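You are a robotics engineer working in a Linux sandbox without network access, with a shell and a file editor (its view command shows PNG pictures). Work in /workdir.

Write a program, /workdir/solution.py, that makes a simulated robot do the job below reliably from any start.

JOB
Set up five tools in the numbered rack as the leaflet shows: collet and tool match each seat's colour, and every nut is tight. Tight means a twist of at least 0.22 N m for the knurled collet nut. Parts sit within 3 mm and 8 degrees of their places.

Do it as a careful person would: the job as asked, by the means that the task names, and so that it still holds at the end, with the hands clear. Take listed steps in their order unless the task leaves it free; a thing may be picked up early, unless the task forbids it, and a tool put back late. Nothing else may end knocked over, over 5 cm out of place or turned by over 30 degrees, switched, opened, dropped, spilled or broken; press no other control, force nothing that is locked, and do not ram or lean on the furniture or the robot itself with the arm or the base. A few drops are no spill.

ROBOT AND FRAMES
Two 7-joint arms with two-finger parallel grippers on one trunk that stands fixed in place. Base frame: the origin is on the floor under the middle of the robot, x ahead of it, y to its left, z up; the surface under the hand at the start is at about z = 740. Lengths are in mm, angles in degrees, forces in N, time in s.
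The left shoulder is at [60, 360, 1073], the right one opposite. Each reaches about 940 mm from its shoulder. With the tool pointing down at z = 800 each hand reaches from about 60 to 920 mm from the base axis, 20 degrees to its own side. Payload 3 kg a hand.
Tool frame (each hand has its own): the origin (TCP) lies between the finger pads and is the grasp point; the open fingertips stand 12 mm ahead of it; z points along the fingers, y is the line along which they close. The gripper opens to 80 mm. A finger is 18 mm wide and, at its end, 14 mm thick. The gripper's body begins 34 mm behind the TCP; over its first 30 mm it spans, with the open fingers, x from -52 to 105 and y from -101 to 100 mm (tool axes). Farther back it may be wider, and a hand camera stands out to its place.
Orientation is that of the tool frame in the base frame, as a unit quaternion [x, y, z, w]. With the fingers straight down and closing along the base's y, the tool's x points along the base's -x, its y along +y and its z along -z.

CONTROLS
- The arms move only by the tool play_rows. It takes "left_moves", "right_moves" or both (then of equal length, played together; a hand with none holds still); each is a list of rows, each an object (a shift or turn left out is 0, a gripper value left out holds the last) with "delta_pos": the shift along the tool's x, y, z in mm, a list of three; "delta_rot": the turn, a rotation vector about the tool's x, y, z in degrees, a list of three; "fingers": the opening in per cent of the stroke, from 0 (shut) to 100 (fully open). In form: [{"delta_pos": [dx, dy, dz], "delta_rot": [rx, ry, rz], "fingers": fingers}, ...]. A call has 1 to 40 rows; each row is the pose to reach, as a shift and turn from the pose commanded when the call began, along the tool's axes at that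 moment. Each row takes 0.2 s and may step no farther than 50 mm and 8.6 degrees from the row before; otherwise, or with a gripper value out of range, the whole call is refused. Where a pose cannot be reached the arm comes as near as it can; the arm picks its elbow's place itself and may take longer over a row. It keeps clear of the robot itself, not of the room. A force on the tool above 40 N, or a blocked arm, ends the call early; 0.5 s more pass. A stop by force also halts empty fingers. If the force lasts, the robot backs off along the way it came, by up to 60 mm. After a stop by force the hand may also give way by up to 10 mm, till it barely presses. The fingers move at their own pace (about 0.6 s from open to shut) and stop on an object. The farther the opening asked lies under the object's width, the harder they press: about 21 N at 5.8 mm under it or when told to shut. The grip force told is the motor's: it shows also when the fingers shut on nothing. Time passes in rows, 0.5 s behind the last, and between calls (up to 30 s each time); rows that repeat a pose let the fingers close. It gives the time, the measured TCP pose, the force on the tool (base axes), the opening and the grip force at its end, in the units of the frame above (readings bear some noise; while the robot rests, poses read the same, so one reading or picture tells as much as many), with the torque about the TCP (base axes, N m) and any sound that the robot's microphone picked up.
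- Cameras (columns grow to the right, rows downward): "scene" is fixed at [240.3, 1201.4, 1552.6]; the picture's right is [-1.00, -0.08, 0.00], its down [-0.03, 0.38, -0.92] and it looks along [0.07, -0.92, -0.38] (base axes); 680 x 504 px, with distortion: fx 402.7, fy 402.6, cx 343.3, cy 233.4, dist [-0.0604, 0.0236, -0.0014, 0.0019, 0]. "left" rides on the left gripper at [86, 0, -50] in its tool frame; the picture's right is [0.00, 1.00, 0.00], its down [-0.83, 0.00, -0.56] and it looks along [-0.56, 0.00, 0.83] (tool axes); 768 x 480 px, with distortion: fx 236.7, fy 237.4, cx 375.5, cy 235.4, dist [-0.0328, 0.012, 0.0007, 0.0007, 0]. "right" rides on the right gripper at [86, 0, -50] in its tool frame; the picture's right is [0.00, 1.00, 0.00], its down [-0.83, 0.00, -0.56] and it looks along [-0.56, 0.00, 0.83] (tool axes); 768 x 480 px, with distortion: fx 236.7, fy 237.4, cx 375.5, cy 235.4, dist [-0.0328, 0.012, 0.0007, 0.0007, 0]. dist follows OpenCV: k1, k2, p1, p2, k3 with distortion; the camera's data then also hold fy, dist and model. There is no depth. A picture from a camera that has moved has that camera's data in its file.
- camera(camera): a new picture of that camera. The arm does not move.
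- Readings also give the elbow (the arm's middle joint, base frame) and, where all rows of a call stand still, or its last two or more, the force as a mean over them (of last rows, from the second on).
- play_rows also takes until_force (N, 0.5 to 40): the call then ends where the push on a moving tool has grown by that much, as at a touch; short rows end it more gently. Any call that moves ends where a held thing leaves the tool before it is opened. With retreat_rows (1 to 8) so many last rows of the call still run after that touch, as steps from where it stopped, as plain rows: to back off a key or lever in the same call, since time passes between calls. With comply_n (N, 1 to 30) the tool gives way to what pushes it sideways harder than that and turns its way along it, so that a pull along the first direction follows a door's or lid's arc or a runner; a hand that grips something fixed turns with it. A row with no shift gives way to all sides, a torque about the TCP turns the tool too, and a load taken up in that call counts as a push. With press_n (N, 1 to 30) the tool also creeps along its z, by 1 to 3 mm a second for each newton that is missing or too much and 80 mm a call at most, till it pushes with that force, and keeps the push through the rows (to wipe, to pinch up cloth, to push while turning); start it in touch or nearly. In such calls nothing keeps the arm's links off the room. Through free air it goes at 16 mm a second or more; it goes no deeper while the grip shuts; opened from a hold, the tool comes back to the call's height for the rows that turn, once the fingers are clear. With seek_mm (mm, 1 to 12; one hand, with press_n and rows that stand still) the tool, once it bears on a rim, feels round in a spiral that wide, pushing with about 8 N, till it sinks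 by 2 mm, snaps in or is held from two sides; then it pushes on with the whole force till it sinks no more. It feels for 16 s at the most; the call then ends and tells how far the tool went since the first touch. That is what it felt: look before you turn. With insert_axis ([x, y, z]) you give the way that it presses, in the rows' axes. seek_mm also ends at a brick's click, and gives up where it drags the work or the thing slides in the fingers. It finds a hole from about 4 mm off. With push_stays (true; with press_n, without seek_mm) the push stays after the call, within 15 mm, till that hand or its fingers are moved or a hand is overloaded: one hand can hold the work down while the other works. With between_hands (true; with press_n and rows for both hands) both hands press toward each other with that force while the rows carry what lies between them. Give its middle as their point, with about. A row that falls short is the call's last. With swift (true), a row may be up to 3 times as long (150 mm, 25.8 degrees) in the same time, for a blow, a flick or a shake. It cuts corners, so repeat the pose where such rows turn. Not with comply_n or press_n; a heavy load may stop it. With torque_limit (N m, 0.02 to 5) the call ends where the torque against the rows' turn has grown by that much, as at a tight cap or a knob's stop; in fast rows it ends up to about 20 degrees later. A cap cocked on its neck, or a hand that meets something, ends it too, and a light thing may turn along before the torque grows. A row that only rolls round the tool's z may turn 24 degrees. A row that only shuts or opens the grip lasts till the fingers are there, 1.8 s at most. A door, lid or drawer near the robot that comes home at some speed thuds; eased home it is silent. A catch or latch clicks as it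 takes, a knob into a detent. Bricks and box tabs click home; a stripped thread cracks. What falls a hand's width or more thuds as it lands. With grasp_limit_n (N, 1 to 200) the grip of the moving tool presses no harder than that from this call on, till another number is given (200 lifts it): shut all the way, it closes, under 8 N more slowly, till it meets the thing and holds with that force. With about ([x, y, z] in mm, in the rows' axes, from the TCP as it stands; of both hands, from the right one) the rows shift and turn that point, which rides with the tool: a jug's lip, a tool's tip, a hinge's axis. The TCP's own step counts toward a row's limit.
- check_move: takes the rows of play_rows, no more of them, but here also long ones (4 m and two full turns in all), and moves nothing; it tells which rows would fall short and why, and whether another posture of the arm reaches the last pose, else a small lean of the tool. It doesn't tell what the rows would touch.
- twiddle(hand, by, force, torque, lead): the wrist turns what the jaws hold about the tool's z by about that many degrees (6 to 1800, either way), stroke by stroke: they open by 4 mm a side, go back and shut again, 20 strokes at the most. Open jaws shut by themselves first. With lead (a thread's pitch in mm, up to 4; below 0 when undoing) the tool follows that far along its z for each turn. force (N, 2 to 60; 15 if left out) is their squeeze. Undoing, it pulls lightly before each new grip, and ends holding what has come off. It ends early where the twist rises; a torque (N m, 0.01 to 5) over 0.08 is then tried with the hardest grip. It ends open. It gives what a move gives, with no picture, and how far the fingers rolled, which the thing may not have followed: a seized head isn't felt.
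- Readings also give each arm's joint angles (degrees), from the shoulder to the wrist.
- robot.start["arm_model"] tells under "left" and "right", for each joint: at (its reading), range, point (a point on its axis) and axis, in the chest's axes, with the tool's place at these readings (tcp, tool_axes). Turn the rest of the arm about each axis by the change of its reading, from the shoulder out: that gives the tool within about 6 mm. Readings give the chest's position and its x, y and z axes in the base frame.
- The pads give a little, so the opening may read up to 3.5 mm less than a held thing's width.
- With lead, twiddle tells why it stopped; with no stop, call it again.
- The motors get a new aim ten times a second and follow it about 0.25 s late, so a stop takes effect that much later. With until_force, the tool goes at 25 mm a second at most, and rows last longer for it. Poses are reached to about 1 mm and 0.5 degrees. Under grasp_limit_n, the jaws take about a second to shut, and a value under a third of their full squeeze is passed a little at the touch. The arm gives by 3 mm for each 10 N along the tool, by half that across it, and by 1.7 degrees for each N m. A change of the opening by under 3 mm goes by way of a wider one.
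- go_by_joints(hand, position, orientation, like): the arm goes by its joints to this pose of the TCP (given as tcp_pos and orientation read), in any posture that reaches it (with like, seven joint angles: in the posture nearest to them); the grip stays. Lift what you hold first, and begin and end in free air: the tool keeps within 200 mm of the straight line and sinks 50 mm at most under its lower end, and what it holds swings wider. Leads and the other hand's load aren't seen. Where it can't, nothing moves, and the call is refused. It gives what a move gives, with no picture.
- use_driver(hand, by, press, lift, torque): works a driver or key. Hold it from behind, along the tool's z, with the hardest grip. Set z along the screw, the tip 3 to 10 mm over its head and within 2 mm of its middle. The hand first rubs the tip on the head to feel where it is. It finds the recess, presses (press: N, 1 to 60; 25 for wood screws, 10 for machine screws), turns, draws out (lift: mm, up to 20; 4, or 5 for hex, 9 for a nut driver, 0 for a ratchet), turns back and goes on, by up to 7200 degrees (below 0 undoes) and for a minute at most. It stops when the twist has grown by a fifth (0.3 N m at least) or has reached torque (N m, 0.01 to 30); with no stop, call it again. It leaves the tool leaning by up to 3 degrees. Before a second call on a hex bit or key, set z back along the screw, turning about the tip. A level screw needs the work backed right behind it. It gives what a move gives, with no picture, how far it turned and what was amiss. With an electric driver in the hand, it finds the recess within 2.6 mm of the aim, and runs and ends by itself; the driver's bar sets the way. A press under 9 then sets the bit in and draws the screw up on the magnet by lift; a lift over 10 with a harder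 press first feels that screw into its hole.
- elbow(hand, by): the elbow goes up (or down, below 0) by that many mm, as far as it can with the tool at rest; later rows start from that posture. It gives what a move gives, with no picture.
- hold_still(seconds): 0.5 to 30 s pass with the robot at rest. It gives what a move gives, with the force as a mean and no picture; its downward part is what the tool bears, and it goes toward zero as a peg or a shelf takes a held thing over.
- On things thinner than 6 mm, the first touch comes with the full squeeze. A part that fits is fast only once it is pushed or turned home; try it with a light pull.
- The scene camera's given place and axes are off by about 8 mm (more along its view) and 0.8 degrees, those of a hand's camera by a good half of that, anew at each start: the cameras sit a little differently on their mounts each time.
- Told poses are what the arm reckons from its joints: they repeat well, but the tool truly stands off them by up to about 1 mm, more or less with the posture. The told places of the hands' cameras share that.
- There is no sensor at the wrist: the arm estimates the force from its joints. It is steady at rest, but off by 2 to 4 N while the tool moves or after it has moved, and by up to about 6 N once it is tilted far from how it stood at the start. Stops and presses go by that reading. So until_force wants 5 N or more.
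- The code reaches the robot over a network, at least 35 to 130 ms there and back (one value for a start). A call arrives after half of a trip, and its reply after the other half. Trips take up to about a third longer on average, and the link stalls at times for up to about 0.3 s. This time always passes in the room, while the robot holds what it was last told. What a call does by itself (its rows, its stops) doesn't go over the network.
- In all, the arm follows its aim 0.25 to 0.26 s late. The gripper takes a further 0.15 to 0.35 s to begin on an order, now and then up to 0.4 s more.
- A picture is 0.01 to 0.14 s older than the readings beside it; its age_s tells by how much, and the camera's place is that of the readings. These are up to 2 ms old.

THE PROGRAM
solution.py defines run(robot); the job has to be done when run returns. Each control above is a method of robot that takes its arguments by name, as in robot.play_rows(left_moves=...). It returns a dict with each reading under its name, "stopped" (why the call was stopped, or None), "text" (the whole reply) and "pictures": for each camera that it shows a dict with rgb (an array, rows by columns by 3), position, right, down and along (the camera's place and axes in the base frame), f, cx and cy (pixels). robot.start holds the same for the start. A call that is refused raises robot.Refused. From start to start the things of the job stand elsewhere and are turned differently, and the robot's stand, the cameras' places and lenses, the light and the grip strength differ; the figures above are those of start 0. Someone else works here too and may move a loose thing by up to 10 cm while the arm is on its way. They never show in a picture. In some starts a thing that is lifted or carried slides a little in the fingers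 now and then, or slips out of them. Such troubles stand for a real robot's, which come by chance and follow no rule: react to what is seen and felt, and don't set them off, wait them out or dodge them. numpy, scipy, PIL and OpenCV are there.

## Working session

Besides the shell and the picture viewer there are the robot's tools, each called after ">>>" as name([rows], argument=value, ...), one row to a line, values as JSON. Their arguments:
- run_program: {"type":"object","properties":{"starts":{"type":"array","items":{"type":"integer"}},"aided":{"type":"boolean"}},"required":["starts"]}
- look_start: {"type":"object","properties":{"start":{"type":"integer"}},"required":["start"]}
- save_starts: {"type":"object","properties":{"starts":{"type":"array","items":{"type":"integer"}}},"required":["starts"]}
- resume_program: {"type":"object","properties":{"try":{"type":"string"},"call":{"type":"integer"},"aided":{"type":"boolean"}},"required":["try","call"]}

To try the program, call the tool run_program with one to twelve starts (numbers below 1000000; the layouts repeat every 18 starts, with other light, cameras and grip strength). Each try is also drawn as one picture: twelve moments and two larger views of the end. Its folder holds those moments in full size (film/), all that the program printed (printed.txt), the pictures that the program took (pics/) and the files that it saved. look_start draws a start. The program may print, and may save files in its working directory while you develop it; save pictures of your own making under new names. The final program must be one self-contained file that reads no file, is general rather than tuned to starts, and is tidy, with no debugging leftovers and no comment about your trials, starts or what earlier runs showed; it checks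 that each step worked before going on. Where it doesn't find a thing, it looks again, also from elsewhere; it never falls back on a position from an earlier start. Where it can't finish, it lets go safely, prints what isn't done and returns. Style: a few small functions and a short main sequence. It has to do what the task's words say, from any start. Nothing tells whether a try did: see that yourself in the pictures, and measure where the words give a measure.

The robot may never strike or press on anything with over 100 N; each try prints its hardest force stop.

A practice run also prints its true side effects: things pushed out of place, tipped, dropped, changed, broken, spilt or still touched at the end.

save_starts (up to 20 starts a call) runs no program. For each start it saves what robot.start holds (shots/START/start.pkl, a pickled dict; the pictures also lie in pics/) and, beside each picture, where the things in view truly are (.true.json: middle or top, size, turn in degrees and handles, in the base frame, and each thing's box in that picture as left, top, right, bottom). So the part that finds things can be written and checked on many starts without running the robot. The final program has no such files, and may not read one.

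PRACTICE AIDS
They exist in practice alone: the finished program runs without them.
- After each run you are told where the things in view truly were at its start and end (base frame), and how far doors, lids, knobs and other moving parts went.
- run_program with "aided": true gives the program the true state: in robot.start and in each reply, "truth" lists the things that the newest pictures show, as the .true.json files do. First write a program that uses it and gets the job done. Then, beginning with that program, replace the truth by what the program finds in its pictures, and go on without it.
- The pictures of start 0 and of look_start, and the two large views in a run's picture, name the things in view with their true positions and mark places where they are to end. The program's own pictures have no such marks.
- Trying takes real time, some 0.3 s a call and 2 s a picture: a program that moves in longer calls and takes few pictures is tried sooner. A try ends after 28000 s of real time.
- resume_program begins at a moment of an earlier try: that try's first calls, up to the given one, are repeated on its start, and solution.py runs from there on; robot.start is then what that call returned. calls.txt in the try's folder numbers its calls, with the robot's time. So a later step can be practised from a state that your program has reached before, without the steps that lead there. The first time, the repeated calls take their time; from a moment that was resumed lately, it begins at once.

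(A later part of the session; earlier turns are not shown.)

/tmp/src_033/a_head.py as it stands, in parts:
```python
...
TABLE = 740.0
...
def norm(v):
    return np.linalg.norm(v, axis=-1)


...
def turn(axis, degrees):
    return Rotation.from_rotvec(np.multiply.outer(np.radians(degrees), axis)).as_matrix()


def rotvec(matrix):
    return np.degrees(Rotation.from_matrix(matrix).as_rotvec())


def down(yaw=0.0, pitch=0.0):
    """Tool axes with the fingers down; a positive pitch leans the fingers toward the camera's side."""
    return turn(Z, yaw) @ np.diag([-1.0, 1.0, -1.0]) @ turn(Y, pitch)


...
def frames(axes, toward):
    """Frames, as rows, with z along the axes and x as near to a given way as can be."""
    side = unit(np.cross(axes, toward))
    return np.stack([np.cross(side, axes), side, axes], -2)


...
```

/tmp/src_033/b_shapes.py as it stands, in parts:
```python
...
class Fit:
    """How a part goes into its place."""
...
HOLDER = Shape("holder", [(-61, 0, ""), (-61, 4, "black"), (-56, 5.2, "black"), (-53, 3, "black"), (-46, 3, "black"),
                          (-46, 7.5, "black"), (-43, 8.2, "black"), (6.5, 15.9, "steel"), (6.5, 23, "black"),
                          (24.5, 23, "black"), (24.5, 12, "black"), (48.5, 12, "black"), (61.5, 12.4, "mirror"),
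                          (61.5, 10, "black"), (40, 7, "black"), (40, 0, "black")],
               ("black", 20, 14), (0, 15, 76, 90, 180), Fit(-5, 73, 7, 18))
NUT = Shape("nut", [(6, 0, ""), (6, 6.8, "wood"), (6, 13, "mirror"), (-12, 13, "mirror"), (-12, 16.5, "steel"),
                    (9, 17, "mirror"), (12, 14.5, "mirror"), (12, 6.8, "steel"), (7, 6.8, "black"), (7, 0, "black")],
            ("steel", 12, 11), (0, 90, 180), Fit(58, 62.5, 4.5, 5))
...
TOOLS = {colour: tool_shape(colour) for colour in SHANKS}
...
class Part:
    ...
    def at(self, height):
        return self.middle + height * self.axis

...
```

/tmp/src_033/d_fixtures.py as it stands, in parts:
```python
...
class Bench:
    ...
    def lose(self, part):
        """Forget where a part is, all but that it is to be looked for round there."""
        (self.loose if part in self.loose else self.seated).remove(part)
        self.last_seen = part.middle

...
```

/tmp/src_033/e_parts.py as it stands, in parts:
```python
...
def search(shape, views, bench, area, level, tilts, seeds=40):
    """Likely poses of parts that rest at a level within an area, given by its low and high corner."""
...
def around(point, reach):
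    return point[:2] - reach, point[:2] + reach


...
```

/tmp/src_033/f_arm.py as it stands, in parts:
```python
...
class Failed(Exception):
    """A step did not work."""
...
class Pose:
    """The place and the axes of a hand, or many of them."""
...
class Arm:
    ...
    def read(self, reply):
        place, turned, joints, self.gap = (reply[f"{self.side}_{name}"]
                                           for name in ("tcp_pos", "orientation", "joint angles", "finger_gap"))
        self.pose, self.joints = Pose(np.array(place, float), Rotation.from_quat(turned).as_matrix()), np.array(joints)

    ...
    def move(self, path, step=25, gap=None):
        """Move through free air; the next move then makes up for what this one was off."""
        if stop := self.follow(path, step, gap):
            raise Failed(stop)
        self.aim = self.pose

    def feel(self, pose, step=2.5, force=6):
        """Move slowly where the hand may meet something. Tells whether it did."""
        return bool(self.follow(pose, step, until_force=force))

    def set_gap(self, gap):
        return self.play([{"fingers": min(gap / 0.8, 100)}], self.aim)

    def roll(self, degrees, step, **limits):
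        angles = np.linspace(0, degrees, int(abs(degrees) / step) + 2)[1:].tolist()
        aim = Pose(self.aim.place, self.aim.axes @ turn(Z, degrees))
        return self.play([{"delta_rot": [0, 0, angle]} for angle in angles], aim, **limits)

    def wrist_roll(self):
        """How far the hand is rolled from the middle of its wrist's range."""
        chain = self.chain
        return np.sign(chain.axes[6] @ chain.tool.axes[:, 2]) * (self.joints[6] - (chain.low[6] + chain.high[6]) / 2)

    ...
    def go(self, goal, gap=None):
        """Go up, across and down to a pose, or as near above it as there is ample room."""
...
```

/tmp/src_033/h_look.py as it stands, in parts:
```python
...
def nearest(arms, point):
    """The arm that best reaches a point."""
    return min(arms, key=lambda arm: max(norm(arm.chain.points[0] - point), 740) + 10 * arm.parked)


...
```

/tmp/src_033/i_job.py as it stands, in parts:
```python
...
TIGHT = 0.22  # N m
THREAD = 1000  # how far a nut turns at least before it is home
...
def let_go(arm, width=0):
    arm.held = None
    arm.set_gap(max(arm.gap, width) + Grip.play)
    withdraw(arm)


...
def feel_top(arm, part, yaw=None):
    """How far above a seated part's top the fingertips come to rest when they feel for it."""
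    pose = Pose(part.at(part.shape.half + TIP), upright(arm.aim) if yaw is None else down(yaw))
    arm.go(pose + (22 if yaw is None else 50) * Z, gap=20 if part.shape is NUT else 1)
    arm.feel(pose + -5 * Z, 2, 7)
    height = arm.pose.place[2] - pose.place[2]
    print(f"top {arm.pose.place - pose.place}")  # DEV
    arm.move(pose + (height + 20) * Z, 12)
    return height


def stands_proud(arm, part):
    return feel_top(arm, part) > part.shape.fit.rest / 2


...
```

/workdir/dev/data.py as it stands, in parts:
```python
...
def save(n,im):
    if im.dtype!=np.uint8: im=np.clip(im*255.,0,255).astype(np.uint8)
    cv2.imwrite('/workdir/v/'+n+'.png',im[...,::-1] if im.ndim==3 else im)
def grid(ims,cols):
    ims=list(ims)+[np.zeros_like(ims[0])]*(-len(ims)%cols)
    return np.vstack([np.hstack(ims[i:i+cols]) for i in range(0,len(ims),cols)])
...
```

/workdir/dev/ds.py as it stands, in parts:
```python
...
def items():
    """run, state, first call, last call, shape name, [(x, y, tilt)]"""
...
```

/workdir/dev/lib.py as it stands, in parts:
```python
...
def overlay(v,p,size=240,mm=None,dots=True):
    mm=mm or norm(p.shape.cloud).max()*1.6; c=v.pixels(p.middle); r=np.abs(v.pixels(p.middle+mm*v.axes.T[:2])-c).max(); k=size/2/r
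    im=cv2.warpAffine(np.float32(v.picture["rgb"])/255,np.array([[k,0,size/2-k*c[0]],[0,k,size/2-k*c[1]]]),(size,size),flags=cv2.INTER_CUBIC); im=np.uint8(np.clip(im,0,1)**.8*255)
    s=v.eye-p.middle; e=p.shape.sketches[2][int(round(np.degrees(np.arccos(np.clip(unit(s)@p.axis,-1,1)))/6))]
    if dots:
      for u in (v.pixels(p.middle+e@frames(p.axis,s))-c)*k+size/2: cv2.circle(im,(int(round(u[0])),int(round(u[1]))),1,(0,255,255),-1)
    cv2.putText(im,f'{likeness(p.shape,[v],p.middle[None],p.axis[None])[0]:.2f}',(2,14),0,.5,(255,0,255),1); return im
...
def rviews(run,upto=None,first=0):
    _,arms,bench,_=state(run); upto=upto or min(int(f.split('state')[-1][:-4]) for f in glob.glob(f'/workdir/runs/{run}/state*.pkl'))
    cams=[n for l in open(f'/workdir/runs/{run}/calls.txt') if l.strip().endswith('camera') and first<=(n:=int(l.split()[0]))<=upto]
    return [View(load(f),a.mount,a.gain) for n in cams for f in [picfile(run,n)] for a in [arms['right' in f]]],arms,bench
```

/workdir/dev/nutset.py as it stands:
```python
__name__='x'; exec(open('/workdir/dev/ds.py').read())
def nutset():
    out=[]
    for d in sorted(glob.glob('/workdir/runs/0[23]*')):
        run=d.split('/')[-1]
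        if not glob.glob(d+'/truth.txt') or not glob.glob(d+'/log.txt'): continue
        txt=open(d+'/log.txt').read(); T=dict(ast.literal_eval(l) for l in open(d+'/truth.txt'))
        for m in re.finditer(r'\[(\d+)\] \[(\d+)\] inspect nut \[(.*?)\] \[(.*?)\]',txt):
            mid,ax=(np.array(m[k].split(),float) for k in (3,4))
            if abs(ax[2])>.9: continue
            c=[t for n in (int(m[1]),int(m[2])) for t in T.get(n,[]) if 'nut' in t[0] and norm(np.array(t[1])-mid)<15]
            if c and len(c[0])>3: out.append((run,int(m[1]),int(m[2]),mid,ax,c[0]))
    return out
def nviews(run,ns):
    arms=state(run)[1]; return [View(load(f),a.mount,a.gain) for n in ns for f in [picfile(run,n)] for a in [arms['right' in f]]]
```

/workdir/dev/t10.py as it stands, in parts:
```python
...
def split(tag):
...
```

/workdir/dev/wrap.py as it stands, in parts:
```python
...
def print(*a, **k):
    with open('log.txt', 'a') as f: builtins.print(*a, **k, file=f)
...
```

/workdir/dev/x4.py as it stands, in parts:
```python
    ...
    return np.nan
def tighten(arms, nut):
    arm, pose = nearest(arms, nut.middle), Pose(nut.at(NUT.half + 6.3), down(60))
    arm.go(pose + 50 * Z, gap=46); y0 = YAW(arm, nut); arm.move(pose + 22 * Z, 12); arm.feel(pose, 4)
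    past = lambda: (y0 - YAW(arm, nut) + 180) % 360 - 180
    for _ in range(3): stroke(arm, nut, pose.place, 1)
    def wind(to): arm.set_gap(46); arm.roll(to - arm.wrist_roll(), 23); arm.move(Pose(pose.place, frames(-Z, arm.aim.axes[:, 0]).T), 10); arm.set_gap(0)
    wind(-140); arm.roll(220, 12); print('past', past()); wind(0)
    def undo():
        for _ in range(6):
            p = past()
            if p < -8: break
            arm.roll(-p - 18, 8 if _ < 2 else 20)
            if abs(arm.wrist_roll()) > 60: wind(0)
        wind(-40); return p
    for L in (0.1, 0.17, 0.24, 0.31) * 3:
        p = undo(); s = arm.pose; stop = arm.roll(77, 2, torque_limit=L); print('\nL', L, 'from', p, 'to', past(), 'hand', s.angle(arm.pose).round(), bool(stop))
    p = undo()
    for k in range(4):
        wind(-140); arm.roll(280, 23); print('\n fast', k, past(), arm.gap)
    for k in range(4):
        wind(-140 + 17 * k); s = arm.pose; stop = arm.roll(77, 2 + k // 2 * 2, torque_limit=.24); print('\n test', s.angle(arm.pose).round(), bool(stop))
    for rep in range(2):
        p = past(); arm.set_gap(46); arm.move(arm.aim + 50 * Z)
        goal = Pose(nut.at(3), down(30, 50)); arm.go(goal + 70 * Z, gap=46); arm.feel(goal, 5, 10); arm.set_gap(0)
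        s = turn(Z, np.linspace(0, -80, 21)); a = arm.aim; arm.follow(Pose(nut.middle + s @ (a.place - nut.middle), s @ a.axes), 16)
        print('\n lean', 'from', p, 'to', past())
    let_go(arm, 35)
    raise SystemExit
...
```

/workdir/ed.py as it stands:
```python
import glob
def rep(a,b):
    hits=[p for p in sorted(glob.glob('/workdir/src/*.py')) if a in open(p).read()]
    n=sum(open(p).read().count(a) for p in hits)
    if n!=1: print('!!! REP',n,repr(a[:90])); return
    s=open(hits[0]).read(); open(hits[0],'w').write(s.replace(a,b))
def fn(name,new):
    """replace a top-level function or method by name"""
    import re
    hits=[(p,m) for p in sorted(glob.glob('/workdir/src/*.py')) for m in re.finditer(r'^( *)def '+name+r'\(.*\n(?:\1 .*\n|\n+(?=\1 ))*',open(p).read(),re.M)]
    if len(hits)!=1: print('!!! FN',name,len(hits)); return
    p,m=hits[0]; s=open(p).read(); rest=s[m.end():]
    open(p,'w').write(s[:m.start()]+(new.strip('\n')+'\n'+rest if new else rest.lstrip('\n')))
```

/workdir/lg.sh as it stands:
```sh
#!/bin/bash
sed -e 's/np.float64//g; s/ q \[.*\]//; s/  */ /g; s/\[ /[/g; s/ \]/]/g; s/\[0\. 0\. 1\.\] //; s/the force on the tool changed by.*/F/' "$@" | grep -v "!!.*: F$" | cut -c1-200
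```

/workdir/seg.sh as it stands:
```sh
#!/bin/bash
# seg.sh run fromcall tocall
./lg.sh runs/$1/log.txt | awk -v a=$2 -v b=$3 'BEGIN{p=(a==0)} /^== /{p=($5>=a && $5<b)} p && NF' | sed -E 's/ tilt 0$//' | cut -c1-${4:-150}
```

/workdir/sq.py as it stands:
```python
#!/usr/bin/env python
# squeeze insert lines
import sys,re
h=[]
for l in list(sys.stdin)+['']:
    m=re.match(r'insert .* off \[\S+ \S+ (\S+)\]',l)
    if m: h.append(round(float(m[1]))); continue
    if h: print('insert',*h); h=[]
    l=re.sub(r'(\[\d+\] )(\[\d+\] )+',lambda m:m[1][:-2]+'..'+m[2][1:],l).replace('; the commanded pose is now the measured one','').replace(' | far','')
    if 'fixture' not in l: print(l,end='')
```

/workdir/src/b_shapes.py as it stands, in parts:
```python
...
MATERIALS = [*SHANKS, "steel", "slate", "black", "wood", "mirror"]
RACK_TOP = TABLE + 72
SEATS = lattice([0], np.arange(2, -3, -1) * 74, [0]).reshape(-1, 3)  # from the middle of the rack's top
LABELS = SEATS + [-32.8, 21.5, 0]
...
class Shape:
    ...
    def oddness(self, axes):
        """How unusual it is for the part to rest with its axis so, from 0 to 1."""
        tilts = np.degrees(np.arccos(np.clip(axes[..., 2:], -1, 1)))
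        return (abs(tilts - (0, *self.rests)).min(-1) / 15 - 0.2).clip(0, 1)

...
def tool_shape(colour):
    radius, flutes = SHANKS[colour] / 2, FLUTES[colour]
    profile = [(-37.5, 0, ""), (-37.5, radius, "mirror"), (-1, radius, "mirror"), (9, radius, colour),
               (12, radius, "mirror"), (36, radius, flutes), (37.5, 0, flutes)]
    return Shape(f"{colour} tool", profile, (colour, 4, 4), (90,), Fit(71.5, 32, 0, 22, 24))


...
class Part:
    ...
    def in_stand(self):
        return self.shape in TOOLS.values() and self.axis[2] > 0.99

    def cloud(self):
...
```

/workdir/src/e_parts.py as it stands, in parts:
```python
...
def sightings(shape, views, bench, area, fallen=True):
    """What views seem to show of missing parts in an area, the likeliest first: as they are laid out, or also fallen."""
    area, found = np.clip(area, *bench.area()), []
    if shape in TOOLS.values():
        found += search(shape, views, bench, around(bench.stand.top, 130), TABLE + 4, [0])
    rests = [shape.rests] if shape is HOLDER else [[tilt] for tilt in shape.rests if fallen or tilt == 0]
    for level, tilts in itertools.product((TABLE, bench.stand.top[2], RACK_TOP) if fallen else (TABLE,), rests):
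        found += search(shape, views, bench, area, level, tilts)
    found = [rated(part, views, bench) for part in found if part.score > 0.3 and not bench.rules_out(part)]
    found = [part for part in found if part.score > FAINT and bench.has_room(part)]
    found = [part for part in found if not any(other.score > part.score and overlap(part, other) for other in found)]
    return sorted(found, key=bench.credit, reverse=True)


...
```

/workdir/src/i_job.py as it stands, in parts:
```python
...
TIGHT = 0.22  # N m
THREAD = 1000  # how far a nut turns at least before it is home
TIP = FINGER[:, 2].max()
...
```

>>> run_program(starts=[103,104], aided=true)

```text
start 103: the program ran to its end; ended at 567 s after 342 calls; force stops 0; side effects: none; picture: runs/037_start103/film.png
truly, at the start (base frame, mm): tool holder middle [684.0, 302.0, 760.0], turned 0.0 degrees; red collet middle [722.0, 80.0, 756.0], turned 77.0 degrees; red banded ball mill middle [655.0, -201.0, 781.0], turned -90.0 degrees; tool holder middle [868.0, 418.0, 762.0], turned 44.0 degrees; yellow collet middle [725.0, -60.0, 756.0], turned 134.0 degrees; yellow banded spot drill middle [607.0, -201.0, 781.0], turned -90.0 degrees; tool holder middle [373.0, 350.0, 762.0], turned -9.0 degrees; green collet middle [501.0, 90.0, 756.0], turned 67.0 degrees; green banded chamfer mill middle [703.0, -201.0, 781.0], turned -90.0 degrees; tool holder middle [711.0, 211.0, 762.0], turned -168.0 degrees; blue collet middle [494.0, -16.0, 756.0], turned 130.0 degrees; blue banded twist drill middle [751.0, -201.0, 781.0], turned -90.0 degrees; tool holder middle [483.0, 279.0, 762.0], turned 93.0 degrees; white collet middle [524.0, -224.0, 756.0], turned 159.0 degrees; white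 banded end mill middle [559.0, -201.0, 781.0], turned -90.0 degrees; knurled collet nut middle [835.0, -211.0, 752.0], turned -95.0 degrees
truly, at the end (base frame, mm): tool holder middle [684.0, 302.0, 760.0], turned 0.0 degrees; red collet middle [722.0, 80.0, 756.0], turned 77.0 degrees; red banded ball mill middle [655.0, -201.0, 781.0], turned -90.0 degrees; tool holder middle [868.0, 418.0, 762.0], turned 44.0 degrees; yellow collet middle [725.0, -60.0, 756.0], turned 134.0 degrees; yellow banded spot drill middle [607.0, -201.0, 781.0], turned -90.0 degrees; tool holder middle [580.0, -48.0, 807.0], turned -92.0 degrees; green collet middle [501.0, 90.0, 756.0], turned 67.0 degrees; green banded chamfer mill middle [703.0, -201.0, 781.0], turned -90.0 degrees; tool holder middle [711.0, 211.0, 762.0], turned -168.0 degrees; blue collet middle [494.0, -16.0, 756.0], turned 130.0 degrees; blue banded twist drill middle [751.0, -201.0, 781.0], turned -90.0 degrees; tool holder middle [483.0, 279.0, 762.0], turned 93.0 degrees; white collet middle [580.0, -48.0, 862.0], turned 158.0 degrees; white banded end mill middle [580.0, -48.0, 883.0], turned -103.0 degrees; knurled collet nut middle [580.0, -48.0, 870.0], turned -128.0 degrees

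start 104: the program ran to its end; ended at 590 s after 345 calls; force stops 0; side effects: none; picture: runs/037_start104/film.png
truly, at the start (base frame, mm): tool holder middle [730.0, 176.0, 760.0], turned -4.0 degrees; red collet middle [807.0, -219.0, 756.0], turned 15.0 degrees; red banded ball mill middle [655.0, -251.0, 781.0], turned -90.0 degrees; tool holder middle [446.0, 150.0, 762.0], turned 5.0 degrees; yellow collet middle [691.0, 87.0, 756.0], turned -178.0 degrees; yellow banded spot drill middle [607.0, -251.0, 781.0], turned -90.0 degrees; tool holder middle [822.0, 362.0, 762.0], turned 77.0 degrees; green collet middle [884.0, -327.0, 756.0], turned -83.0 degrees; green banded chamfer mill middle [703.0, -251.0, 781.0], turned -90.0 degrees; tool holder middle [449.0, 450.0, 762.0], turned 113.0 degrees; blue collet middle [457.0, -420.0, 756.0], turned -133.0 degrees; blue banded twist drill middle [751.0, -251.0, 781.0], turned -90.0 degrees; tool holder middle [412.0, 258.0, 762.0], turned 80.0 degrees; white collet middle [442.0, -370.0, 756.0], turned -167.0 degrees; white banded end mill middle [559.0, -251.0, 781.0], turned -90.0 degrees; knurled collet nut middle [422.0, -304.0, 752.0], turned 111.0 degrees
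truly, at the end (base frame, mm): tool holder middle [730.0, 176.0, 760.0], turned -4.0 degrees; red collet middle [807.0, -219.0, 756.0], turned 15.0 degrees; red banded ball mill middle [655.0, -251.0, 781.0], turned -90.0 degrees; tool holder middle [446.0, 150.0, 762.0], turned 5.0 degrees; yellow collet middle [691.0, 87.0, 756.0], turned -178.0 degrees; yellow banded spot drill middle [607.0, -251.0, 781.0], turned -90.0 degrees; tool holder middle [822.0, 362.0, 762.0], turned 77.0 degrees; green collet middle [884.0, -327.0, 756.0], turned -83.0 degrees; green banded chamfer mill middle [703.0, -251.0, 781.0], turned -90.0 degrees; tool holder middle [580.0, -98.0, 807.0], turned 88.0 degrees; blue collet middle [457.0, -420.0, 756.0], turned -133.0 degrees; blue banded twist drill middle [751.0, -251.0, 781.0], turned -90.0 degrees; tool holder middle [412.0, 258.0, 762.0], turned 80.0 degrees; white banded end mill middle [580.0, -99.0, 883.0], turned -75.0 degrees; knurled collet nut middle [580.0, -98.0, 870.0], turned 87.0 degrees; knurled collet nut middle [365.0, -182.0, 752.0], turned -67.0 degrees
```

```bash
cd /workdir; for s in 103 104; do sed -n '/== fit_nut/,$p' runs/037_start$s/log.txt | sed -E 's/\[[0-9]+\] //g' | grep . | cut -c1-100; done;  ./seg.sh 033_start105 532 800 220 | ./sq.py | head -60
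```

```text
== fit_nut white call 120 t 241 real 194
inspect nut [ 835.2 -211.   752. ] [0. 0. 1.] 0.75 moved [0.49 0.26 0.  ] | err [0.2 0.  0. ] tilt 0
take nut right width 33+11 gap 32.1 lean 10 skew 0.00 cost 2.3 off [-0.13  0.08  0.06] z [-0.03  0.1
insert nut nudge [0. 0. 0.] off [0.61 0.07 0.1 ] gap 32.1 q [ 39.6  22.9 -10.4 116.9  21.7  39.1  93
stroke gap 32.1 turned 280 off [ 1.03 -0.55 -0.1 ]  q [ 47.7  24.9 -17.4 114.6  10.5  42.   86.3]
stroke gap 32.1 turned 280 off [ 0.53 -0.35 -1.1 ]  q [ 49.1  25.1 -18.8 114.8  11.8  41.9  94. ]
stroke gap 32.7 turned 280 off [ 0.13 -0.25 -0.5 ]  q [ 49.   25.1 -18.8 114.6  12.4  42.3  94.7]
past -20.0
L 0.1 from -20.0 to 12.0 hand 32.0 True
L 0.17 from -18.0 to 9.0 hand 28.0 True
L 0.24 from -18.0 to 14.0 hand 35.0 True
L 0.31 from -18.0 to 13.0 hand 34.0 True
L 0.1 from -18.0 to -5.0 hand 13.0 True
L 0.17 from -19.0 to 8.0 hand 29.0 True
L 0.24 from -19.0 to 11.0 hand 31.0 True
L 0.31 from -18.0 to 18.0 hand 42.0 True
L 0.1 from -18.0 to 0.0 hand 18.0 True
L 0.17 from -18.0 to 3.0 hand 21.0 True
L 0.24 from -18.0 to 11.0 hand 34.0 True
L 0.31 from -18.0 to 12.0 hand 34.0 True
 fast 0 28.0 32.7
 fast 1 28.0 32.7
 fast 2 29.0 32.7
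 fast 3 30.0 32.7
 test 0.0 True
 test 2.0 True
 test 5.0 True
 test 3.0 True
 lean from 28.0 to 31.0
 lean from 31.0 to 33.0
Not done: stop. Still to fit: 4 x holder, 4 x nut, 1 x red collet, 1 x yellow collet, 1 x green coll
end t 567 real 564 cpu 36
== fit_nut white call 122 t 252 real 213
inspect nut [ 422.79 -305.5   752.  ] [0. 0. 1.] 0.80 moved [-0.58  0.26  0.  ] | err [ 0.8 -1.5  0.
take nut right width 33+11 gap 32.5 lean 10 skew 0.00 cost 1.6 off [-0.12  0.37 -0.35] z [-0.17 -0.0
insert nut nudge [0. 0. 0.] off [0.31 0.34 0.  ] gap 32.5 q [ 30.9  24.1  -5.2 111.6   5.8  54.3  12
stroke gap 32.5 turned 280 off [ 0.18  0.07 -0.7 ]  q [ 46.4  21.9 -20.2 119.8  12.1  40.5  87.3]
stroke gap 32.5 turned 280 off [ 0.38 -0.13 -0.6 ]  q [ 47.8  22.1 -21.6 119.8  12.7  40.5  94.9]
stroke gap 32.8 turned 280 off [ 0.18  0.37 -1.  ]  q [ 48.3  22.  -21.9 120.2  12.8  39.6  94.8]
past -19.0
L 0.1 from -19.0 to 16.0 hand 34.0 True
L 0.17 from -14.0 to 6.0 hand 23.0 True
L 0.24 from -18.0 to 15.0 hand 34.0 True
L 0.31 from -16.0 to 18.0 hand 76.0 False
L 0.1 from -18.0 to 5.0 hand 23.0 True
L 0.17 from -18.0 to 13.0 hand 32.0 True
L 0.24 from -18.0 to 17.0 hand 38.0 True
L 0.31 from -15.0 to 17.0 hand 40.0 True
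L 0.1 from -14.0 to 9.0 hand 29.0 True
L 0.17 from -17.0 to 11.0 hand 31.0 True
L 0.24 from -18.0 to 13.0 hand 34.0 True
L 0.31 from -17.0 to 14.0 hand 35.0 True
 fast 0 21.0 33.0
 fast 1 22.0 32.5
 fast 2 22.0 32.5
 fast 3 23.0 32.5
 test 16.0 True
 test 14.0 True
 test 31.0 True
 test 7.0 True
 lean from 23.0 to 24.0
 lean from 24.0 to 25.0
Not done: stop. Still to fit: 4 x holder, 4 x nut, 1 x red collet, 1 x yellow collet, 1 x green coll
end t 590 real 600 cpu 37
== fit_tool red call 532 t 1110 real 1553
[534..536] inspect red tool [704.55 -301.58 781.5] 0.71 moved [-0.05 -0.68 0.] 
take red tool right width 8+11 gap 7.0 lean 0 skew 0.00 cost 0.2 off [-0.05 -0.02 -0.3] z [0. 0. -1.]
 !! [543] play_rows {'stopped': 'stopped in row 28 (right hand): the held thing left the tool; the commanded pose is now th'}
red seat: the red tool slipped out of the fingers
== fit_tool red call 544 t 1133 real 1574
top [-0.13 -0.2 -5.1]
hint red tool [646.83 90.19 818.16] [-0.53 0.84 0.06] 0.42 0.42 
[742..748] examined
hint red tool [594.07 145.17 817.66] [-0.03 1. 0.04] 0.42 0.42 
[780..786] examined
red seat: no red tool could be picked up
== fit_tool red call 786 t 1552 real 1938
top [-0.53 -0.4 -4.9]
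hint red tool [645.89 91. 816.27] [-0.69 0.72 0.01] 0.42 0.32 
[971..977] examined
red seat: no red tool could be picked up
Not done: no red tool could be picked up. Still to fit: 5 x nut, 1 x red tool
end t 1944 real 2240 cpu 253
```

```bash
cd /workdir && python - <<'E'
exec(open('/workdir/dev/nutset.py').read())
vs,arms,bench=rviews('033_start105',600,545)
p=Part(TOOLS['red'],np.array([549,146,777.5]),Z)
vs=sorted(vs,key=lambda v:norm(v.eye-p.middle))[:8]
save('a',grid([overlay(v,p,250,dots=False) for v in vs],4))
E
cat dev/t16.py | head -50
```

```text
from t10 import *
T,M,miss=split(sys.argv[1])
print('low true')
for r in sorted(T,key=lambda r:(r['kind'],r['s'])):
    if r['s']<.6:
        rows=dict(load(sys.argv[1]))[r['idx']]
        print(r['kind'],r['idx'],r['run'],'full' if r['full'] else 'loc',r['tilt'],r['rel'].round(),r['a'].round(1),f"{r['s']:.2f}",'ahead',sum(x['s']>r['s'] and x['near']>25 and not x['out'] for x in rows))
print('high mirage')
for r in sorted(M,key=lambda r:(r['kind'],-r['s'])):
    if r['s']>.52: print(r['kind'],r['idx'],r['run'],'full' if r['full'] else 'loc',r['rel'].round(),r['a'].round(1),f"{r['s']:.2f}")
import collections
d=collections.defaultdict(list)
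for idx,rows in load(sys.argv[1]):
    if rows: d[it[idx][4].split()[-1],it[idx][3]-it[idx][2]>12].append(rows[0]['t'])
print({k:round(np.mean(v),1) for k,v in d.items()})
```

View /workdir/v/a.png

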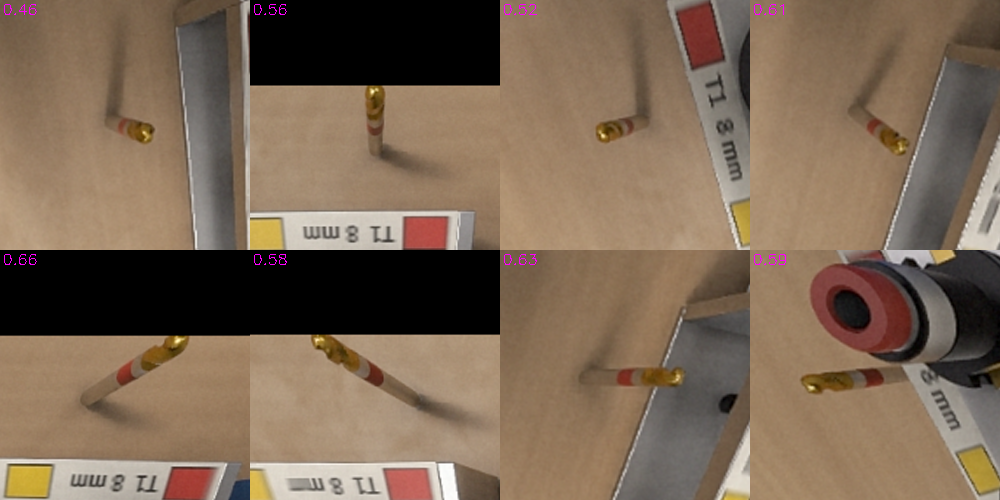

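```bash
cd /workdir && for s in 033_start100 033_start101 036_start101 033_start102 033_start103 033_start104; do echo "#### $s"; ./lg.sh runs/$s/log.txt | grep -E 'take holder|hold holder|holder slipped' | sed -E 's/^(\[[0-9]*\] )*//; s/ off.* z/ z/' | cut -c1-110; done
```

```text
#### 033_start100
take holder left width 24+11 gap 24.8 lean -50 skew 0.00 cost 4.3 z [-0.61 -0.16 -0.77]
hold holder 0.70 lean -50.0 -49.0 [-1.38 0. 2.79] gap 24.8 
hold holder 0.66 lean -49.0 -49.3 [-1.99 0. 2.44] gap 24.8 
take holder left width 24+11 gap 24.8 lean -60 skew 0.00 cost 7.1 z [-0.35 0.43 -0.83]
hold holder 0.71 lean -60.0 -50.7 [-0.7 0. 1.49] gap 24.8 
hold holder 0.65 lean -50.7 -54.2 [0.15 0. 0.88] gap 24.8 
hold holder 0.67 lean -54.2 -54.9 [0.22 0. 0.51] gap 24.8 
take holder left width 18+11 gap 17.7 lean 180 skew 1.00 cost 4.6 z [0.12 0.13 -0.98]
green seat: the holder slipped out of the fingers
take holder left width 24+11 gap 24.8 lean -70 skew 0.00 cost 8.8 z [0.28 -0.16 -0.95]
hold holder 0.85 lean -70.0 -70.5 [-1.14 0. 3.23] gap 24.8 
hold holder 0.69 lean -70.5 -69.9 [0.13 0. 3.51] gap 24.8 
take holder left width 24+11 gap 24.8 lean 0 skew 0.00 cost 0.4 z [-0.01 -0.28 -0.96]
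hold holder 0.76 lean 0.0 8.8 [-0.28 0. -0.97] gap 24.8 
hold holder 0.80 lean 8.8 9.0 [-0.49 0. -0.63] gap 24.8 
take holder left width 18+11 gap 17.7 lean -0 skew -1.00 cost 4.5 z [0. 0. -1.]
take holder left width 24+11 gap 24.8 lean -40 skew 0.00 cost 4.4 z [-0.01 -0.77 -0.64]
hold holder 0.67 lean -40.0 -39.0 [-1.65 0. 2.32] gap 24.8 
hold holder 0.66 lean -39.0 -39.8 [-1.19 0. 3.28] gap 24.8 
#### 033_start101
take holder right width 24+11 gap 25.0 lean -30 skew 0.00 cost 4.1 z [0.68 -0.18 -0.71]
hold holder 0.70 lean -30.0 -17.3 [-2.87 0. 2.27] gap 25.0 
hold holder 0.75 lean -17.3 -16.4 [-1.57 0. 2.57] gap 25.0 
take holder right width 24+11 gap 25.0 lean -50 skew 0.00 cost 3.2 z [-0.11 -0.63 -0.77]
hold holder 0.65 lean -50.0 -27.7 [-2.16 0. 3.04] gap 25.0 
hold holder 0.70 lean -27.7 -29.2 [-2.47 0. 3.79] gap 25.0 
take holder left width 24+11 gap 24.6 lean -40 skew 0.00 cost 6.4 z [0.15 -0.76 -0.64]
green seat: the holder slipped out of the fingers
take holder left width 18+11 gap 17.8 lean 180 skew 1.00 cost 4.5 z [-0.48 -0.13 -0.87]
take holder left width 24+11 gap 24.8 lean 0 skew 0.00 cost 0.2 z [0.01 0.24 -0.97]
hold holder 0.80 lean 0.0 10.0 [-0.35 0. 1.97] gap 24.8 
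hold holder 0.80 lean 10.0 8.4 [-0.49 0. 3.26] gap 24.6 
take holder left width 24+11 gap 24.8 lean -50 skew 0.00 cost 3.6 z [0.45 0.44 -0.78]
yellow seat: the holder slipped out of the fingers
take holder left width 24+11 gap 25.0 lean -60 skew 0.00 cost 5.6 z [-0.01 0.43 -0.9]
hold holder 0.69 lean -60.0 -44.7 [-1.2 0. -0.81] gap 24.8 
hold holder 0.66 lean -44.7 -45.2 [-0.55 0. 0.57] gap 24.8 
take holder right width 30+11 gap 30.0 lean -105 skew 0.00 cost 5.7 z [-0.22 0.04 -0.98]
take holder left width 24+11 gap 25.0 lean -10 skew 0.00 cost 2.3 z [-0.1 -0.9 -0.43]
red seat: the holder slipped out of the fingers
take holder left width 24+11 gap 24.6 lean -70 skew 0.00 cost 6.1 z [-0.07 0.17 -0.98]
hold holder 0.74 lean -70.0 -52.7 [-1.4 0. 2.11] gap 24.6 
hold holder 0.68 lean -52.7 -51.3 [0.27 0. 2.39] gap 24.6 
#### 036_start101
take holder right width 24+11 gap 25.0 lean -30 skew 0.00 cost 4.2 z [0.68 -0.19 -0.71]
white seat: the holder slipped out of the fingers
take holder right width 24+11 gap 25.0 lean -30 skew 0.00 cost 4.3 z [0.7 -0.04 -0.72]
hold holder 0.74 lean -30.0 -14.8 [-3.11 0. 1.] gap 24.8 | err [-1.3 -0.1 -1.3] tilt 14
hold holder 0.82 lean -14.8 -14.2 [-2.27 0. 0.4] gap 24.8 | err [-1.3 -0.4 -1.4] tilt 0
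#### 033_start102
take holder right width 24+11 gap 25.0 lean -50 skew 0.00 cost 2.9 z [0.62 0.11 -0.78]
take holder right width 24+11 gap 25.0 lean -70 skew 0.00 cost 4.7 z [0.16 0.26 -0.95]
hold holder 0.92 lean -70.0 -72.4 [-1.21 0. 3.81] gap 25.0 
hold holder 0.75 lean -72.4 -70.5 [-0.43 0. 3.8] gap 25.0 
take holder right width 18+11 gap 17.6 lean 180 skew 1.00 cost 3.6 z [-0. 0. -1.]
blue seat: the holder slipped out of the fingers
take holder left width 18+11 gap 17.9 lean -0 skew -1.00 cost 3.7 z [-0.15 0.09 -0.98]
take holder right width 24+11 gap 25.0 lean -20 skew 0.00 cost 3.1 z [0.81 0.04 -0.58]
hold holder 0.76 lean -20.0 -23.0 [-3.57 0. 1.84] gap 25.0 
hold holder 0.74 lean -23.0 -21.8 [-1.13 0. 0.83] gap 25.0 
take holder left width 18+11 gap 17.6 lean 180 skew 1.00 cost 4.3 z [0.34 0.06 -0.94]
take holder left width 24+11 gap 24.6 lean -40 skew 0.00 cost 3.4 z [0. 0.77 -0.64]
hold holder 0.65 lean -40.0 -25.4 [0.68 0. 2.2] gap 24.6 
hold holder 0.67 lean -25.4 -25.2 [0.27 0. 1.5] gap 24.6 
take holder left width 24+11 gap 25.0 lean -20 skew 0.00 cost 2.4 z [-0. 0.84 -0.55]
hold holder 0.71 lean -20.0 -21.1 [-2.85 0. 1.11] gap 25.0 
hold holder 0.68 lean -21.1 -17.8 [-1.81 0. 0.51] gap 25.0 
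hold holder 0.68 lean -17.8 -19.7 [-2.29 0. 0.82] gap 25.0 
take holder left width 23+18 gap 29.4 lean -100 skew 0.00 cost 10.0 z [-0.24 0.01 -0.97]
take holder left width 24+11 gap 24.6 lean -50 skew 0.00 cost 4.9 z [0.11 0.69 -0.71]
hold holder 0.76 lean -50.0 -46.0 [-1.15 0. 1.25] gap 24.3 
hold holder 0.66 lean -46.0 -31.3 [-3.39 0. -0.33] gap 24.3 
hold holder 0.70 lean -31.3 -34.2 [-3.65 0. 0.] gap 24.3 
hold holder 0.67 lean -34.2 -34.5 [-3.43 0. -0.18] gap 24.3 
hold holder 0.69 lean -34.5 -31.9 [-3.79 0. -0.06] gap 24.3 
hold holder 0.70 lean -31.9 -34.4 [-3.24 0. -0.27] gap 24.3 
hold holder 0.68 lean -34.4 -29.4 [-3.81 0. -0.28] gap 24.3 
#### 033_start103
take holder left width 24+11 gap 24.8 lean -70 skew 0.00 cost 5.8 z [-0.34 0.06 -0.94]
hold holder 0.71 lean -70.0 -64.0 [-0.57 0. 1.19] gap 24.8 
hold holder 0.66 lean -64.0 -63.9 [-1.11 0. 2.29] gap 24.8 
take holder left width 18+11 gap 17.6 lean -0 skew -1.00 cost 3.8 z [0. 0. -1.]
take holder left width 18+11 gap 17.8 lean 180 skew 1.00 cost 4.7 z [-0.17 -0.01 -0.98]
take holder left width 18+11 gap 17.8 lean -0 skew -1.00 cost 3.4 z [-0.04 0.17 -0.98]
take holder left width 18+11 gap 17.8 lean -0 skew -1.00 cost 4.7 z [0.34 -0.37 -0.87]
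take holder right width 24+11 gap 24.8 lean -50 skew 0.00 cost 4.0 z [-0.45 -0.45 -0.78]
hold holder 0.69 lean -50.0 -50.0 [-2.57 0. 3.06] gap 24.8 
hold holder 0.73 lean -50.0 -49.0 [-1.42 0. 3.58] gap 24.8 
take holder left width 24+11 gap 24.8 lean -60 skew 0.00 cost 4.4 z [0. -0.5 -0.87]
hold holder 0.71 lean -60.0 -61.5 [-1.6 0. 3.44] gap 24.8 
hold holder 0.66 lean -61.5 -58.6 [0.03 0. 3.8] gap 24.8 
hold holder 0.64 lean -58.6 -58.4 [-0.23 0. 2.88] gap 24.8 
take holder left width 24+11 gap 24.8 lean -70 skew 0.00 cost 4.8 z [-0.34 -0. -0.94]
hold holder 0.71 lean -70.0 -65.1 [-0.61 0. 1.3] gap 24.8 
hold holder 0.68 lean -65.1 -65.4 [-1.77 0. 1.56] gap 24.8 
take holder left width 24+11 gap 24.8 lean -40 skew 0.00 cost 3.3 z [0.55 0.54 -0.65]
hold holder 0.75 lean -40.0 -35.9 [-2.46 0. 1.8] gap 24.8 
hold holder 0.68 lean -35.9 -35.9 [-2.24 0. 1.83] gap 24.8 
#### 033_start104
take holder left width 24+11 gap 24.9 lean -40 skew 0.00 cost 3.5 z [0.3 -0.71 -0.63]
hold holder 0.68 lean -40.0 -12.7 [-2.59 0. 2.31] gap 24.6 
hold holder 0.69 lean -12.7 -12.9 [-2.84 0. 2.7] gap 24.6 
take holder left width 24+11 gap 24.9 lean -40 skew 0.00 cost 4.1 z [-0.13 -0.75 -0.65]
hold holder 0.69 lean -40.0 -14.9 [-1.25 0. 2.43] gap 24.9 
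hold holder 0.73 lean -14.9 -16.3 [-2.54 0. 2.22] gap 24.9 
take holder left width 24+11 gap 24.9 lean -60 skew 0.00 cost 4.8 z [-0.26 0.02 -0.96]
hold holder 0.70 lean -60.0 -47.4 [1.14 0. 4.16] gap 24.9 
hold holder 0.62 lean -47.4 -44.3 [0.8 0. 3.61] gap 24.9 
hold holder 0.61 lean -44.3 -44.0 [0.36 0. 3.18] gap 24.9 
take holder left width 18+11 gap 17.9 lean -0 skew -1.00 cost 4.2 z [0.02 -0.17 -0.98]
take holder left width 18+11 gap 17.9 lean -0 skew -1.00 cost 4.5 z [0. 0. -1.]
yellow seat: the holder slipped out of the fingers
take holder left width 24+11 gap 24.9 lean -40 skew 0.00 cost 4.2 z [0. 0.77 -0.64]
hold holder 0.71 lean -40.0 -16.2 [-1.43 0. 2.52] gap 24.9 
hold holder 0.71 lean -16.2 -16.9 [-1.51 0. 3.29] gap 24.9 
take holder right width 24+11 gap 24.9 lean -40 skew 0.00 cost 5.9 z [0.21 -0.57 -0.79]
hold holder 0.67 lean -40.0 -28.6 [-3.51 0. 1.91] gap 24.9 
hold holder 0.70 lean -28.6 -29.3 [-3.51 0. 0.33] gap 24.9 
```

```bash
cd /workdir && cat > /tmp/e4.py <<'E'
from ed import *
rep('''(colour, 4, 4), (90,), Fit(71.5''','''(colour, 4, 4), (0, 90), Fit(71.5''')
rep("abs(tilts - (0, *self.rests))","abs(tilts - self.rests)")
rep('''        return self.shape in TOOLS.values() and self.axis[2] > 0.99
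''','''        return self.shape in TOOLS.values() and self.axis[2] > 0.99 and abs(self.middle[2] - self.shape.half - HOLE_FLOOR) < 1
''')
rep("RACK_TOP = TABLE + 72\n","RACK_TOP, HOLE_FLOOR = TABLE + 72, TABLE + 4\n")
rep('''    if shape in TOOLS.values():
        found += search(shape, views, bench, around(bench.stand.top, 130), TABLE + 4, [0])
    rests = [shape.rests] if shape is HOLDER else [[tilt] for tilt in shape.rests if fallen or tilt == 0]
''','''    rests = [shape.rests] if shape is HOLDER else [[tilt] for tilt in shape.rests if fallen or tilt == 0]
    if shape in TOOLS.values():
        found += search(shape, views, bench, around(bench.stand.top, 130), HOLE_FLOOR, [0])
        rests = [*rests, [20, 45, 68]] if fallen else []
''')
fn('stroke','''
def stroke(arm, nut, place, degrees, step, **limits):
    """Wind the wrist back, grip a nut and turn. Tells how far the hand went and whether a torque limit stopped it."""
    arm.set_gap(46)
    arm.roll(-140 - arm.wrist_roll(), 23)
    arm.move(Pose(place, frames(-Z, arm.aim.axes[:, 0]).T), 10)
    arm.set_gap(0)
    if not 29 < arm.gap < 37:
        arm.bench.lose(nut)
        raise Failed("the nut is not on its holder")
    start = arm.pose
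    stop = arm.roll(degrees, step, **limits)
    turned = (rotvec(start.axes.T @ arm.pose.axes)[2] + 30) % 360 - 30
    print(f"stroke gap {arm.gap} turned {turned:.0f}{'T' * ('torque' in stop)}/{step} off {arm.pose.place - place} {'' if 'torque' in stop else stop}")  # DEV
    return turned, "torque" in stop
''')
fn('tighten','''
def tighten(arms, nut):
    """Run a nut down its thread, turn it as hard as the fingers can, then try it with more than the twist asked for."""
    arm, pose = nearest(arms, nut.middle), Pose(nut.at(NUT.half + 6.5), down(60))
    arm.go(pose + 50 * Z, gap=46)
    arm.move(pose + 22 * Z, 12)
    arm.feel(pose, 4)
    total, tight = 0, False
    try:
        while total < THREAD:
            total += max(stroke(arm, nut, pose.place, 280, 12, torque_limit=TIGHT + 0.06)[0], 40)
        for _ in range(5):
            for _ in range(2):
                stroke(arm, nut, pose.place, 280, 23)
            if tight := all(stroke(arm, nut, pose.place, 76, 3, torque_limit=TIGHT + 0.02)[1] for _ in range(2)):
                break
    finally:
        let_go(arm, 35)
    if stands_proud(arm, nut):
        raise Failed("the nut does not come home")
    if not tight:
        print("A nut is as tight as the fingers can turn it, but the twist could not be confirmed.")
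''')
rep("THREAD = 1000  # how far a nut turns at least before it is home","THREAD = 1080  # how far a nut turns till it is home")
E
PYTHONPATH=. python /tmp/e4.py; python - <<'E'
import glob,re,collections
import numpy as np
D=collections.defaultdict(list)
for f in sorted(glob.glob('/workdir/runs/033_*/log.txt')):
    kind=None
    for l in open(f):
        m=re.match(r'== fit_(\w+)',l)
        if m: kind=m[1]
        m=re.search(r'top \[(.*)\]',l)
        if m: D[kind].append(round(float(m[1].split()[-1]),1))
for k in sorted(D): print(k,len(D[k]),sorted(collections.Counter(np.round(np.array(D[k])*2)/2).items()).__repr__().replace('np.float64',''))
E
grep -h '!!' runs/033_start10[02]/log.txt | grep -v 'changed by as much' | cut -c1-220; cat dev/t15.py
```

```text
collet 31 [((-5.0), 1), ((-0.5), 1), ((0.0), 14), ((0.5), 14), ((1.0), 1)]
holder 33 [((-6.0), 1), ((-1.0), 2), ((-0.5), 6), ((0.0), 20), ((0.5), 2), ((6.5), 1), ((8.0), 1)]
nut 32 [((-0.0), 11), ((0.5), 21)]
tool 31 [((-5.0), 2), ((-0.0), 17), ((0.5), 11), ((1.0), 1)]
  !! [126] play_rows {'stopped': 'stopped in row 11 (left hand): the held thing left the tool; the commanded pose is now the', 'heard': 'thud'}
  !! [197] play_rows {'stopped': 'stopped in row 14 (left hand): the force on the tool passed its limit at 40 N (the reading'}
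  !! [64] play_rows {'right hand out of reach, approached as far as the arm can': 'row 5 (row 5: the arm is stretched; short by 12.0 mm and 6.0 degrees)'}
  !! [110] play_rows {'stopped': 'stopped in row 4 (right hand): the held thing left the tool; the commanded pose is now the'}
__name__='x'; exec(open('/workdir/dev/ds.py').read())
tag,k,K=sys.argv[1],int(sys.argv[2]),int(sys.argv[3]); it=pickle.load(open('/workdir/dev/items.pkl','rb')); out=[]; last=None
runs=sorted({i[0] for i in it})[k::K]
for idx,(run,n,a,b,name,tr) in enumerate(it):
    if run not in runs or (run[:3]=='027' and name=='nut' and (b-a<12 or idx%2)) or (len(sys.argv)>4 and name not in ('nut','white tool')): continue
    if (run,a)!=last: vs=rviews(run,b,a)[0]; last=(run,a)
    B=state(run,n)[2]; B.mirages=[]; sh=next(s for s in SHAPES if s.name==name); t0=time.time()
    if run[:3]=='030': B.loose=[p for p in B.loose if p.shape is HOLDER]
    area=B.area() if len(vs)>4 else around(np.mean([v.eye for v in vs],0),170)
    rows=[]
    for p in sightings(sh,vs,B,area):
        d=[norm(p.middle[:2]-t[:2]) for t in tr]; j=int(np.argmin(d)) if d else -1; hit=j if d and d[j]<(14 if sh is NUT else 7) else -1
        rows.append(dict(m=p.middle,a=p.axis,s=B.credit(p),iso=0,hit=hit,near=min(d or [99]),out=any(overlap(p,o) for o in B.loose if o.shape is not sh),rel=p.middle-B.rack.top,t=time.time()-t0))
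    out.append((idx,rows))
pickle.dump(out,open(f'/tmp/ev_{tag}_{k}.pkl','wb'))
```

```bash
cd /workdir && sed -i 's|> part.shape.fit.rest / 2|> part.shape.fit.rest / 3|' src/i_job.py; grep -B7 -A8 '\[197\]' runs/033_start100/log.txt | cut -c1-220; grep -B8 -A3 'seat: right hand' runs/033_start102/log.txt | cut -c1-220
```

```text
[171] [173] inspect holder [617.7  259.72 799.73] [0.01 0.28 0.96] 0.59 moved [ 0.6  -0.76  0.29] 
take holder left width 24+11 gap 24.8 lean 0 skew 0.00 cost 0.4 off [ 0.67 -0.   -0.03] z [-0.01 -0.28 -0.96] q [ 57.6  39.  -54.2 119.7  63.7  54.2  51.3]
[180] hold holder 0.76 lean 0.0 8.8 [-0.28  0.   -0.97] gap 24.8 
[182] hold holder 0.80 lean 8.8 9.0 [-0.49  0.   -0.63] gap 24.8 
insert holder nudge [0. 0. 0.] off [ 0.27 -0.07  0.21] gap 24.8 q [ 78.3  39.6 -57.7 119.8  58.   50.8  64.5]
[188] slot [0.  0.5 0. ] 20.5 0.4230851
turned gap 24.5 off [-0.21 -0.19 -7.3 ]
  !! [197] play_rows {'stopped': 'stopped in row 14 (left hand): the force on the tool passed its limit at 40 N (the reading'}
top [-0.31  0.91  0.1 ]

== fit_holder red call 198 t 389 real 663
[200] [202] inspect holder [782.31 415.81 762.81] [0.97 0.26 0.03] 0.64 moved [-0.73  0.37 -0.11] 
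take holder left width 18+11 gap 17.7 lean -0 skew -1.00 cost 4.5 off [-0.11  0.3  -0.3 ] z [ 0.  0. -1.] q [ 29.1  70.7 -52.4  72.3  56.5  63.   76.5]
[217] [219] inspect holder [426.71 126.63 763.14] [ 0.01  1.   -0.01] 0.69 moved [0.71 0.63 0.14] 
take holder left width 24+11 gap 24.8 lean -40 skew 0.00 cost 4.4 off [ 0.34 -0.03 -0.25] z [-0.01 -0.77 -0.64] q [ 58.7  34.  -42.9 145.6 104.1  69.5  16.3]
[226] hold holder 0.67 lean -40.0 -39.0 [-1.65  0.    2.32] gap 24.8 
   nut [ 793.35 -487.84  752.  ] [0. 0. 1.] 0.74 
   yellow tool [ 607.19 -349.89  781.5 ] [0. 0. 1.] 0.74 
   nut [ 606.6  -553.93  752.  ] [0. 0. 1.] 0.72

== fit_holder white call 54 t 97 real 209
[56] [58] inspect holder [530.67 364.86 762.86] [-0.98 -0.17  0.02] 0.71 moved [ 0.13  1.17 -0.04] 
take holder right width 24+11 gap 25.0 lean -50 skew 0.00 cost 2.9 off [-0.49  0.07  0.5 ] z [ 0.62  0.11 -0.78] q [  79.7   76.7  -30.5   56.7  -10.7   31.8 -105.1]
  !! [64] play_rows {'right hand out of reach, approached as far as the arm can': 'row 5 (row 5: the arm is stretched; short by 12.0 mm and 6.0 degrees)'}
white seat: right hand out of reach, approached as far as the arm can
  !! [68] play_rows {'stopped': 'stopped in row 5 (right hand): the force on the tool changed by as much as was asked; the '}

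== fit_holder white call 70 t 148 real 273
```

```bash
cd /workdir && sed -i 's|arm.feel(pose + -5 \* Z, 2, 7)|arm.feel(pose + -5 * Z, 1.5, 7)|' src/i_job.py; sed -i "s/(len(sys.argv)>4 and name not in ('nut','white tool'))/(len(sys.argv)>4 and sys.argv[4] not in name)/" dev/t15.py; cd dev; (OMP_NUM_THREADS=1 timeout 560 python t15.py tl 0 2 tool & OMP_NUM_THREADS=1 timeout 560 python t15.py tl 1 2 tool; wait); python t16.py tl
```

```text
low true
high mirage
{}
Traceback (most recent call last):
  File "/workdir/dev/t15.py", line 6, in <module>
    if (run,a)!=last: vs=rviews(run,b,a)[0]; last=(run,a)
                         ~~~~~~^^^^^^^^^
  File "<string>", line 37, in rviews
  File "/workdir/dev/data.py", line 22, in picfile
    return fs[cams.index(int(n))-len(cams)]
              ~~~~~~~~~~^^^^^^^^
ValueError: 136 is not in list
Traceback (most recent call last):
  File "/workdir/dev/t15.py", line 11, in <module>
    for p in sightings(sh,vs,B,area):
             ~~~~~~~~~^^^^^^^^^^^^^^
  File "/workdir/src/e_parts.py", line 103, in sightings
    found = [rated(part, views, bench) for part in found if part.score > 0.3 and not bench.rules_out(part)]
             ~~~~~^^^^^^^^^^^^^^^^^^^^
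  File "/workdir/src/e_parts.py", line 54, in rated
    before = 0 if any(overlap(part, other) for other in bench.laid_out) else judged(part, bench.first_views, bench)
                                                        ^^^^^^^^^^^^^^
AttributeError: 'Bench' object has no attribute 'laid_out'. Did you mean: 'way_out'?
```

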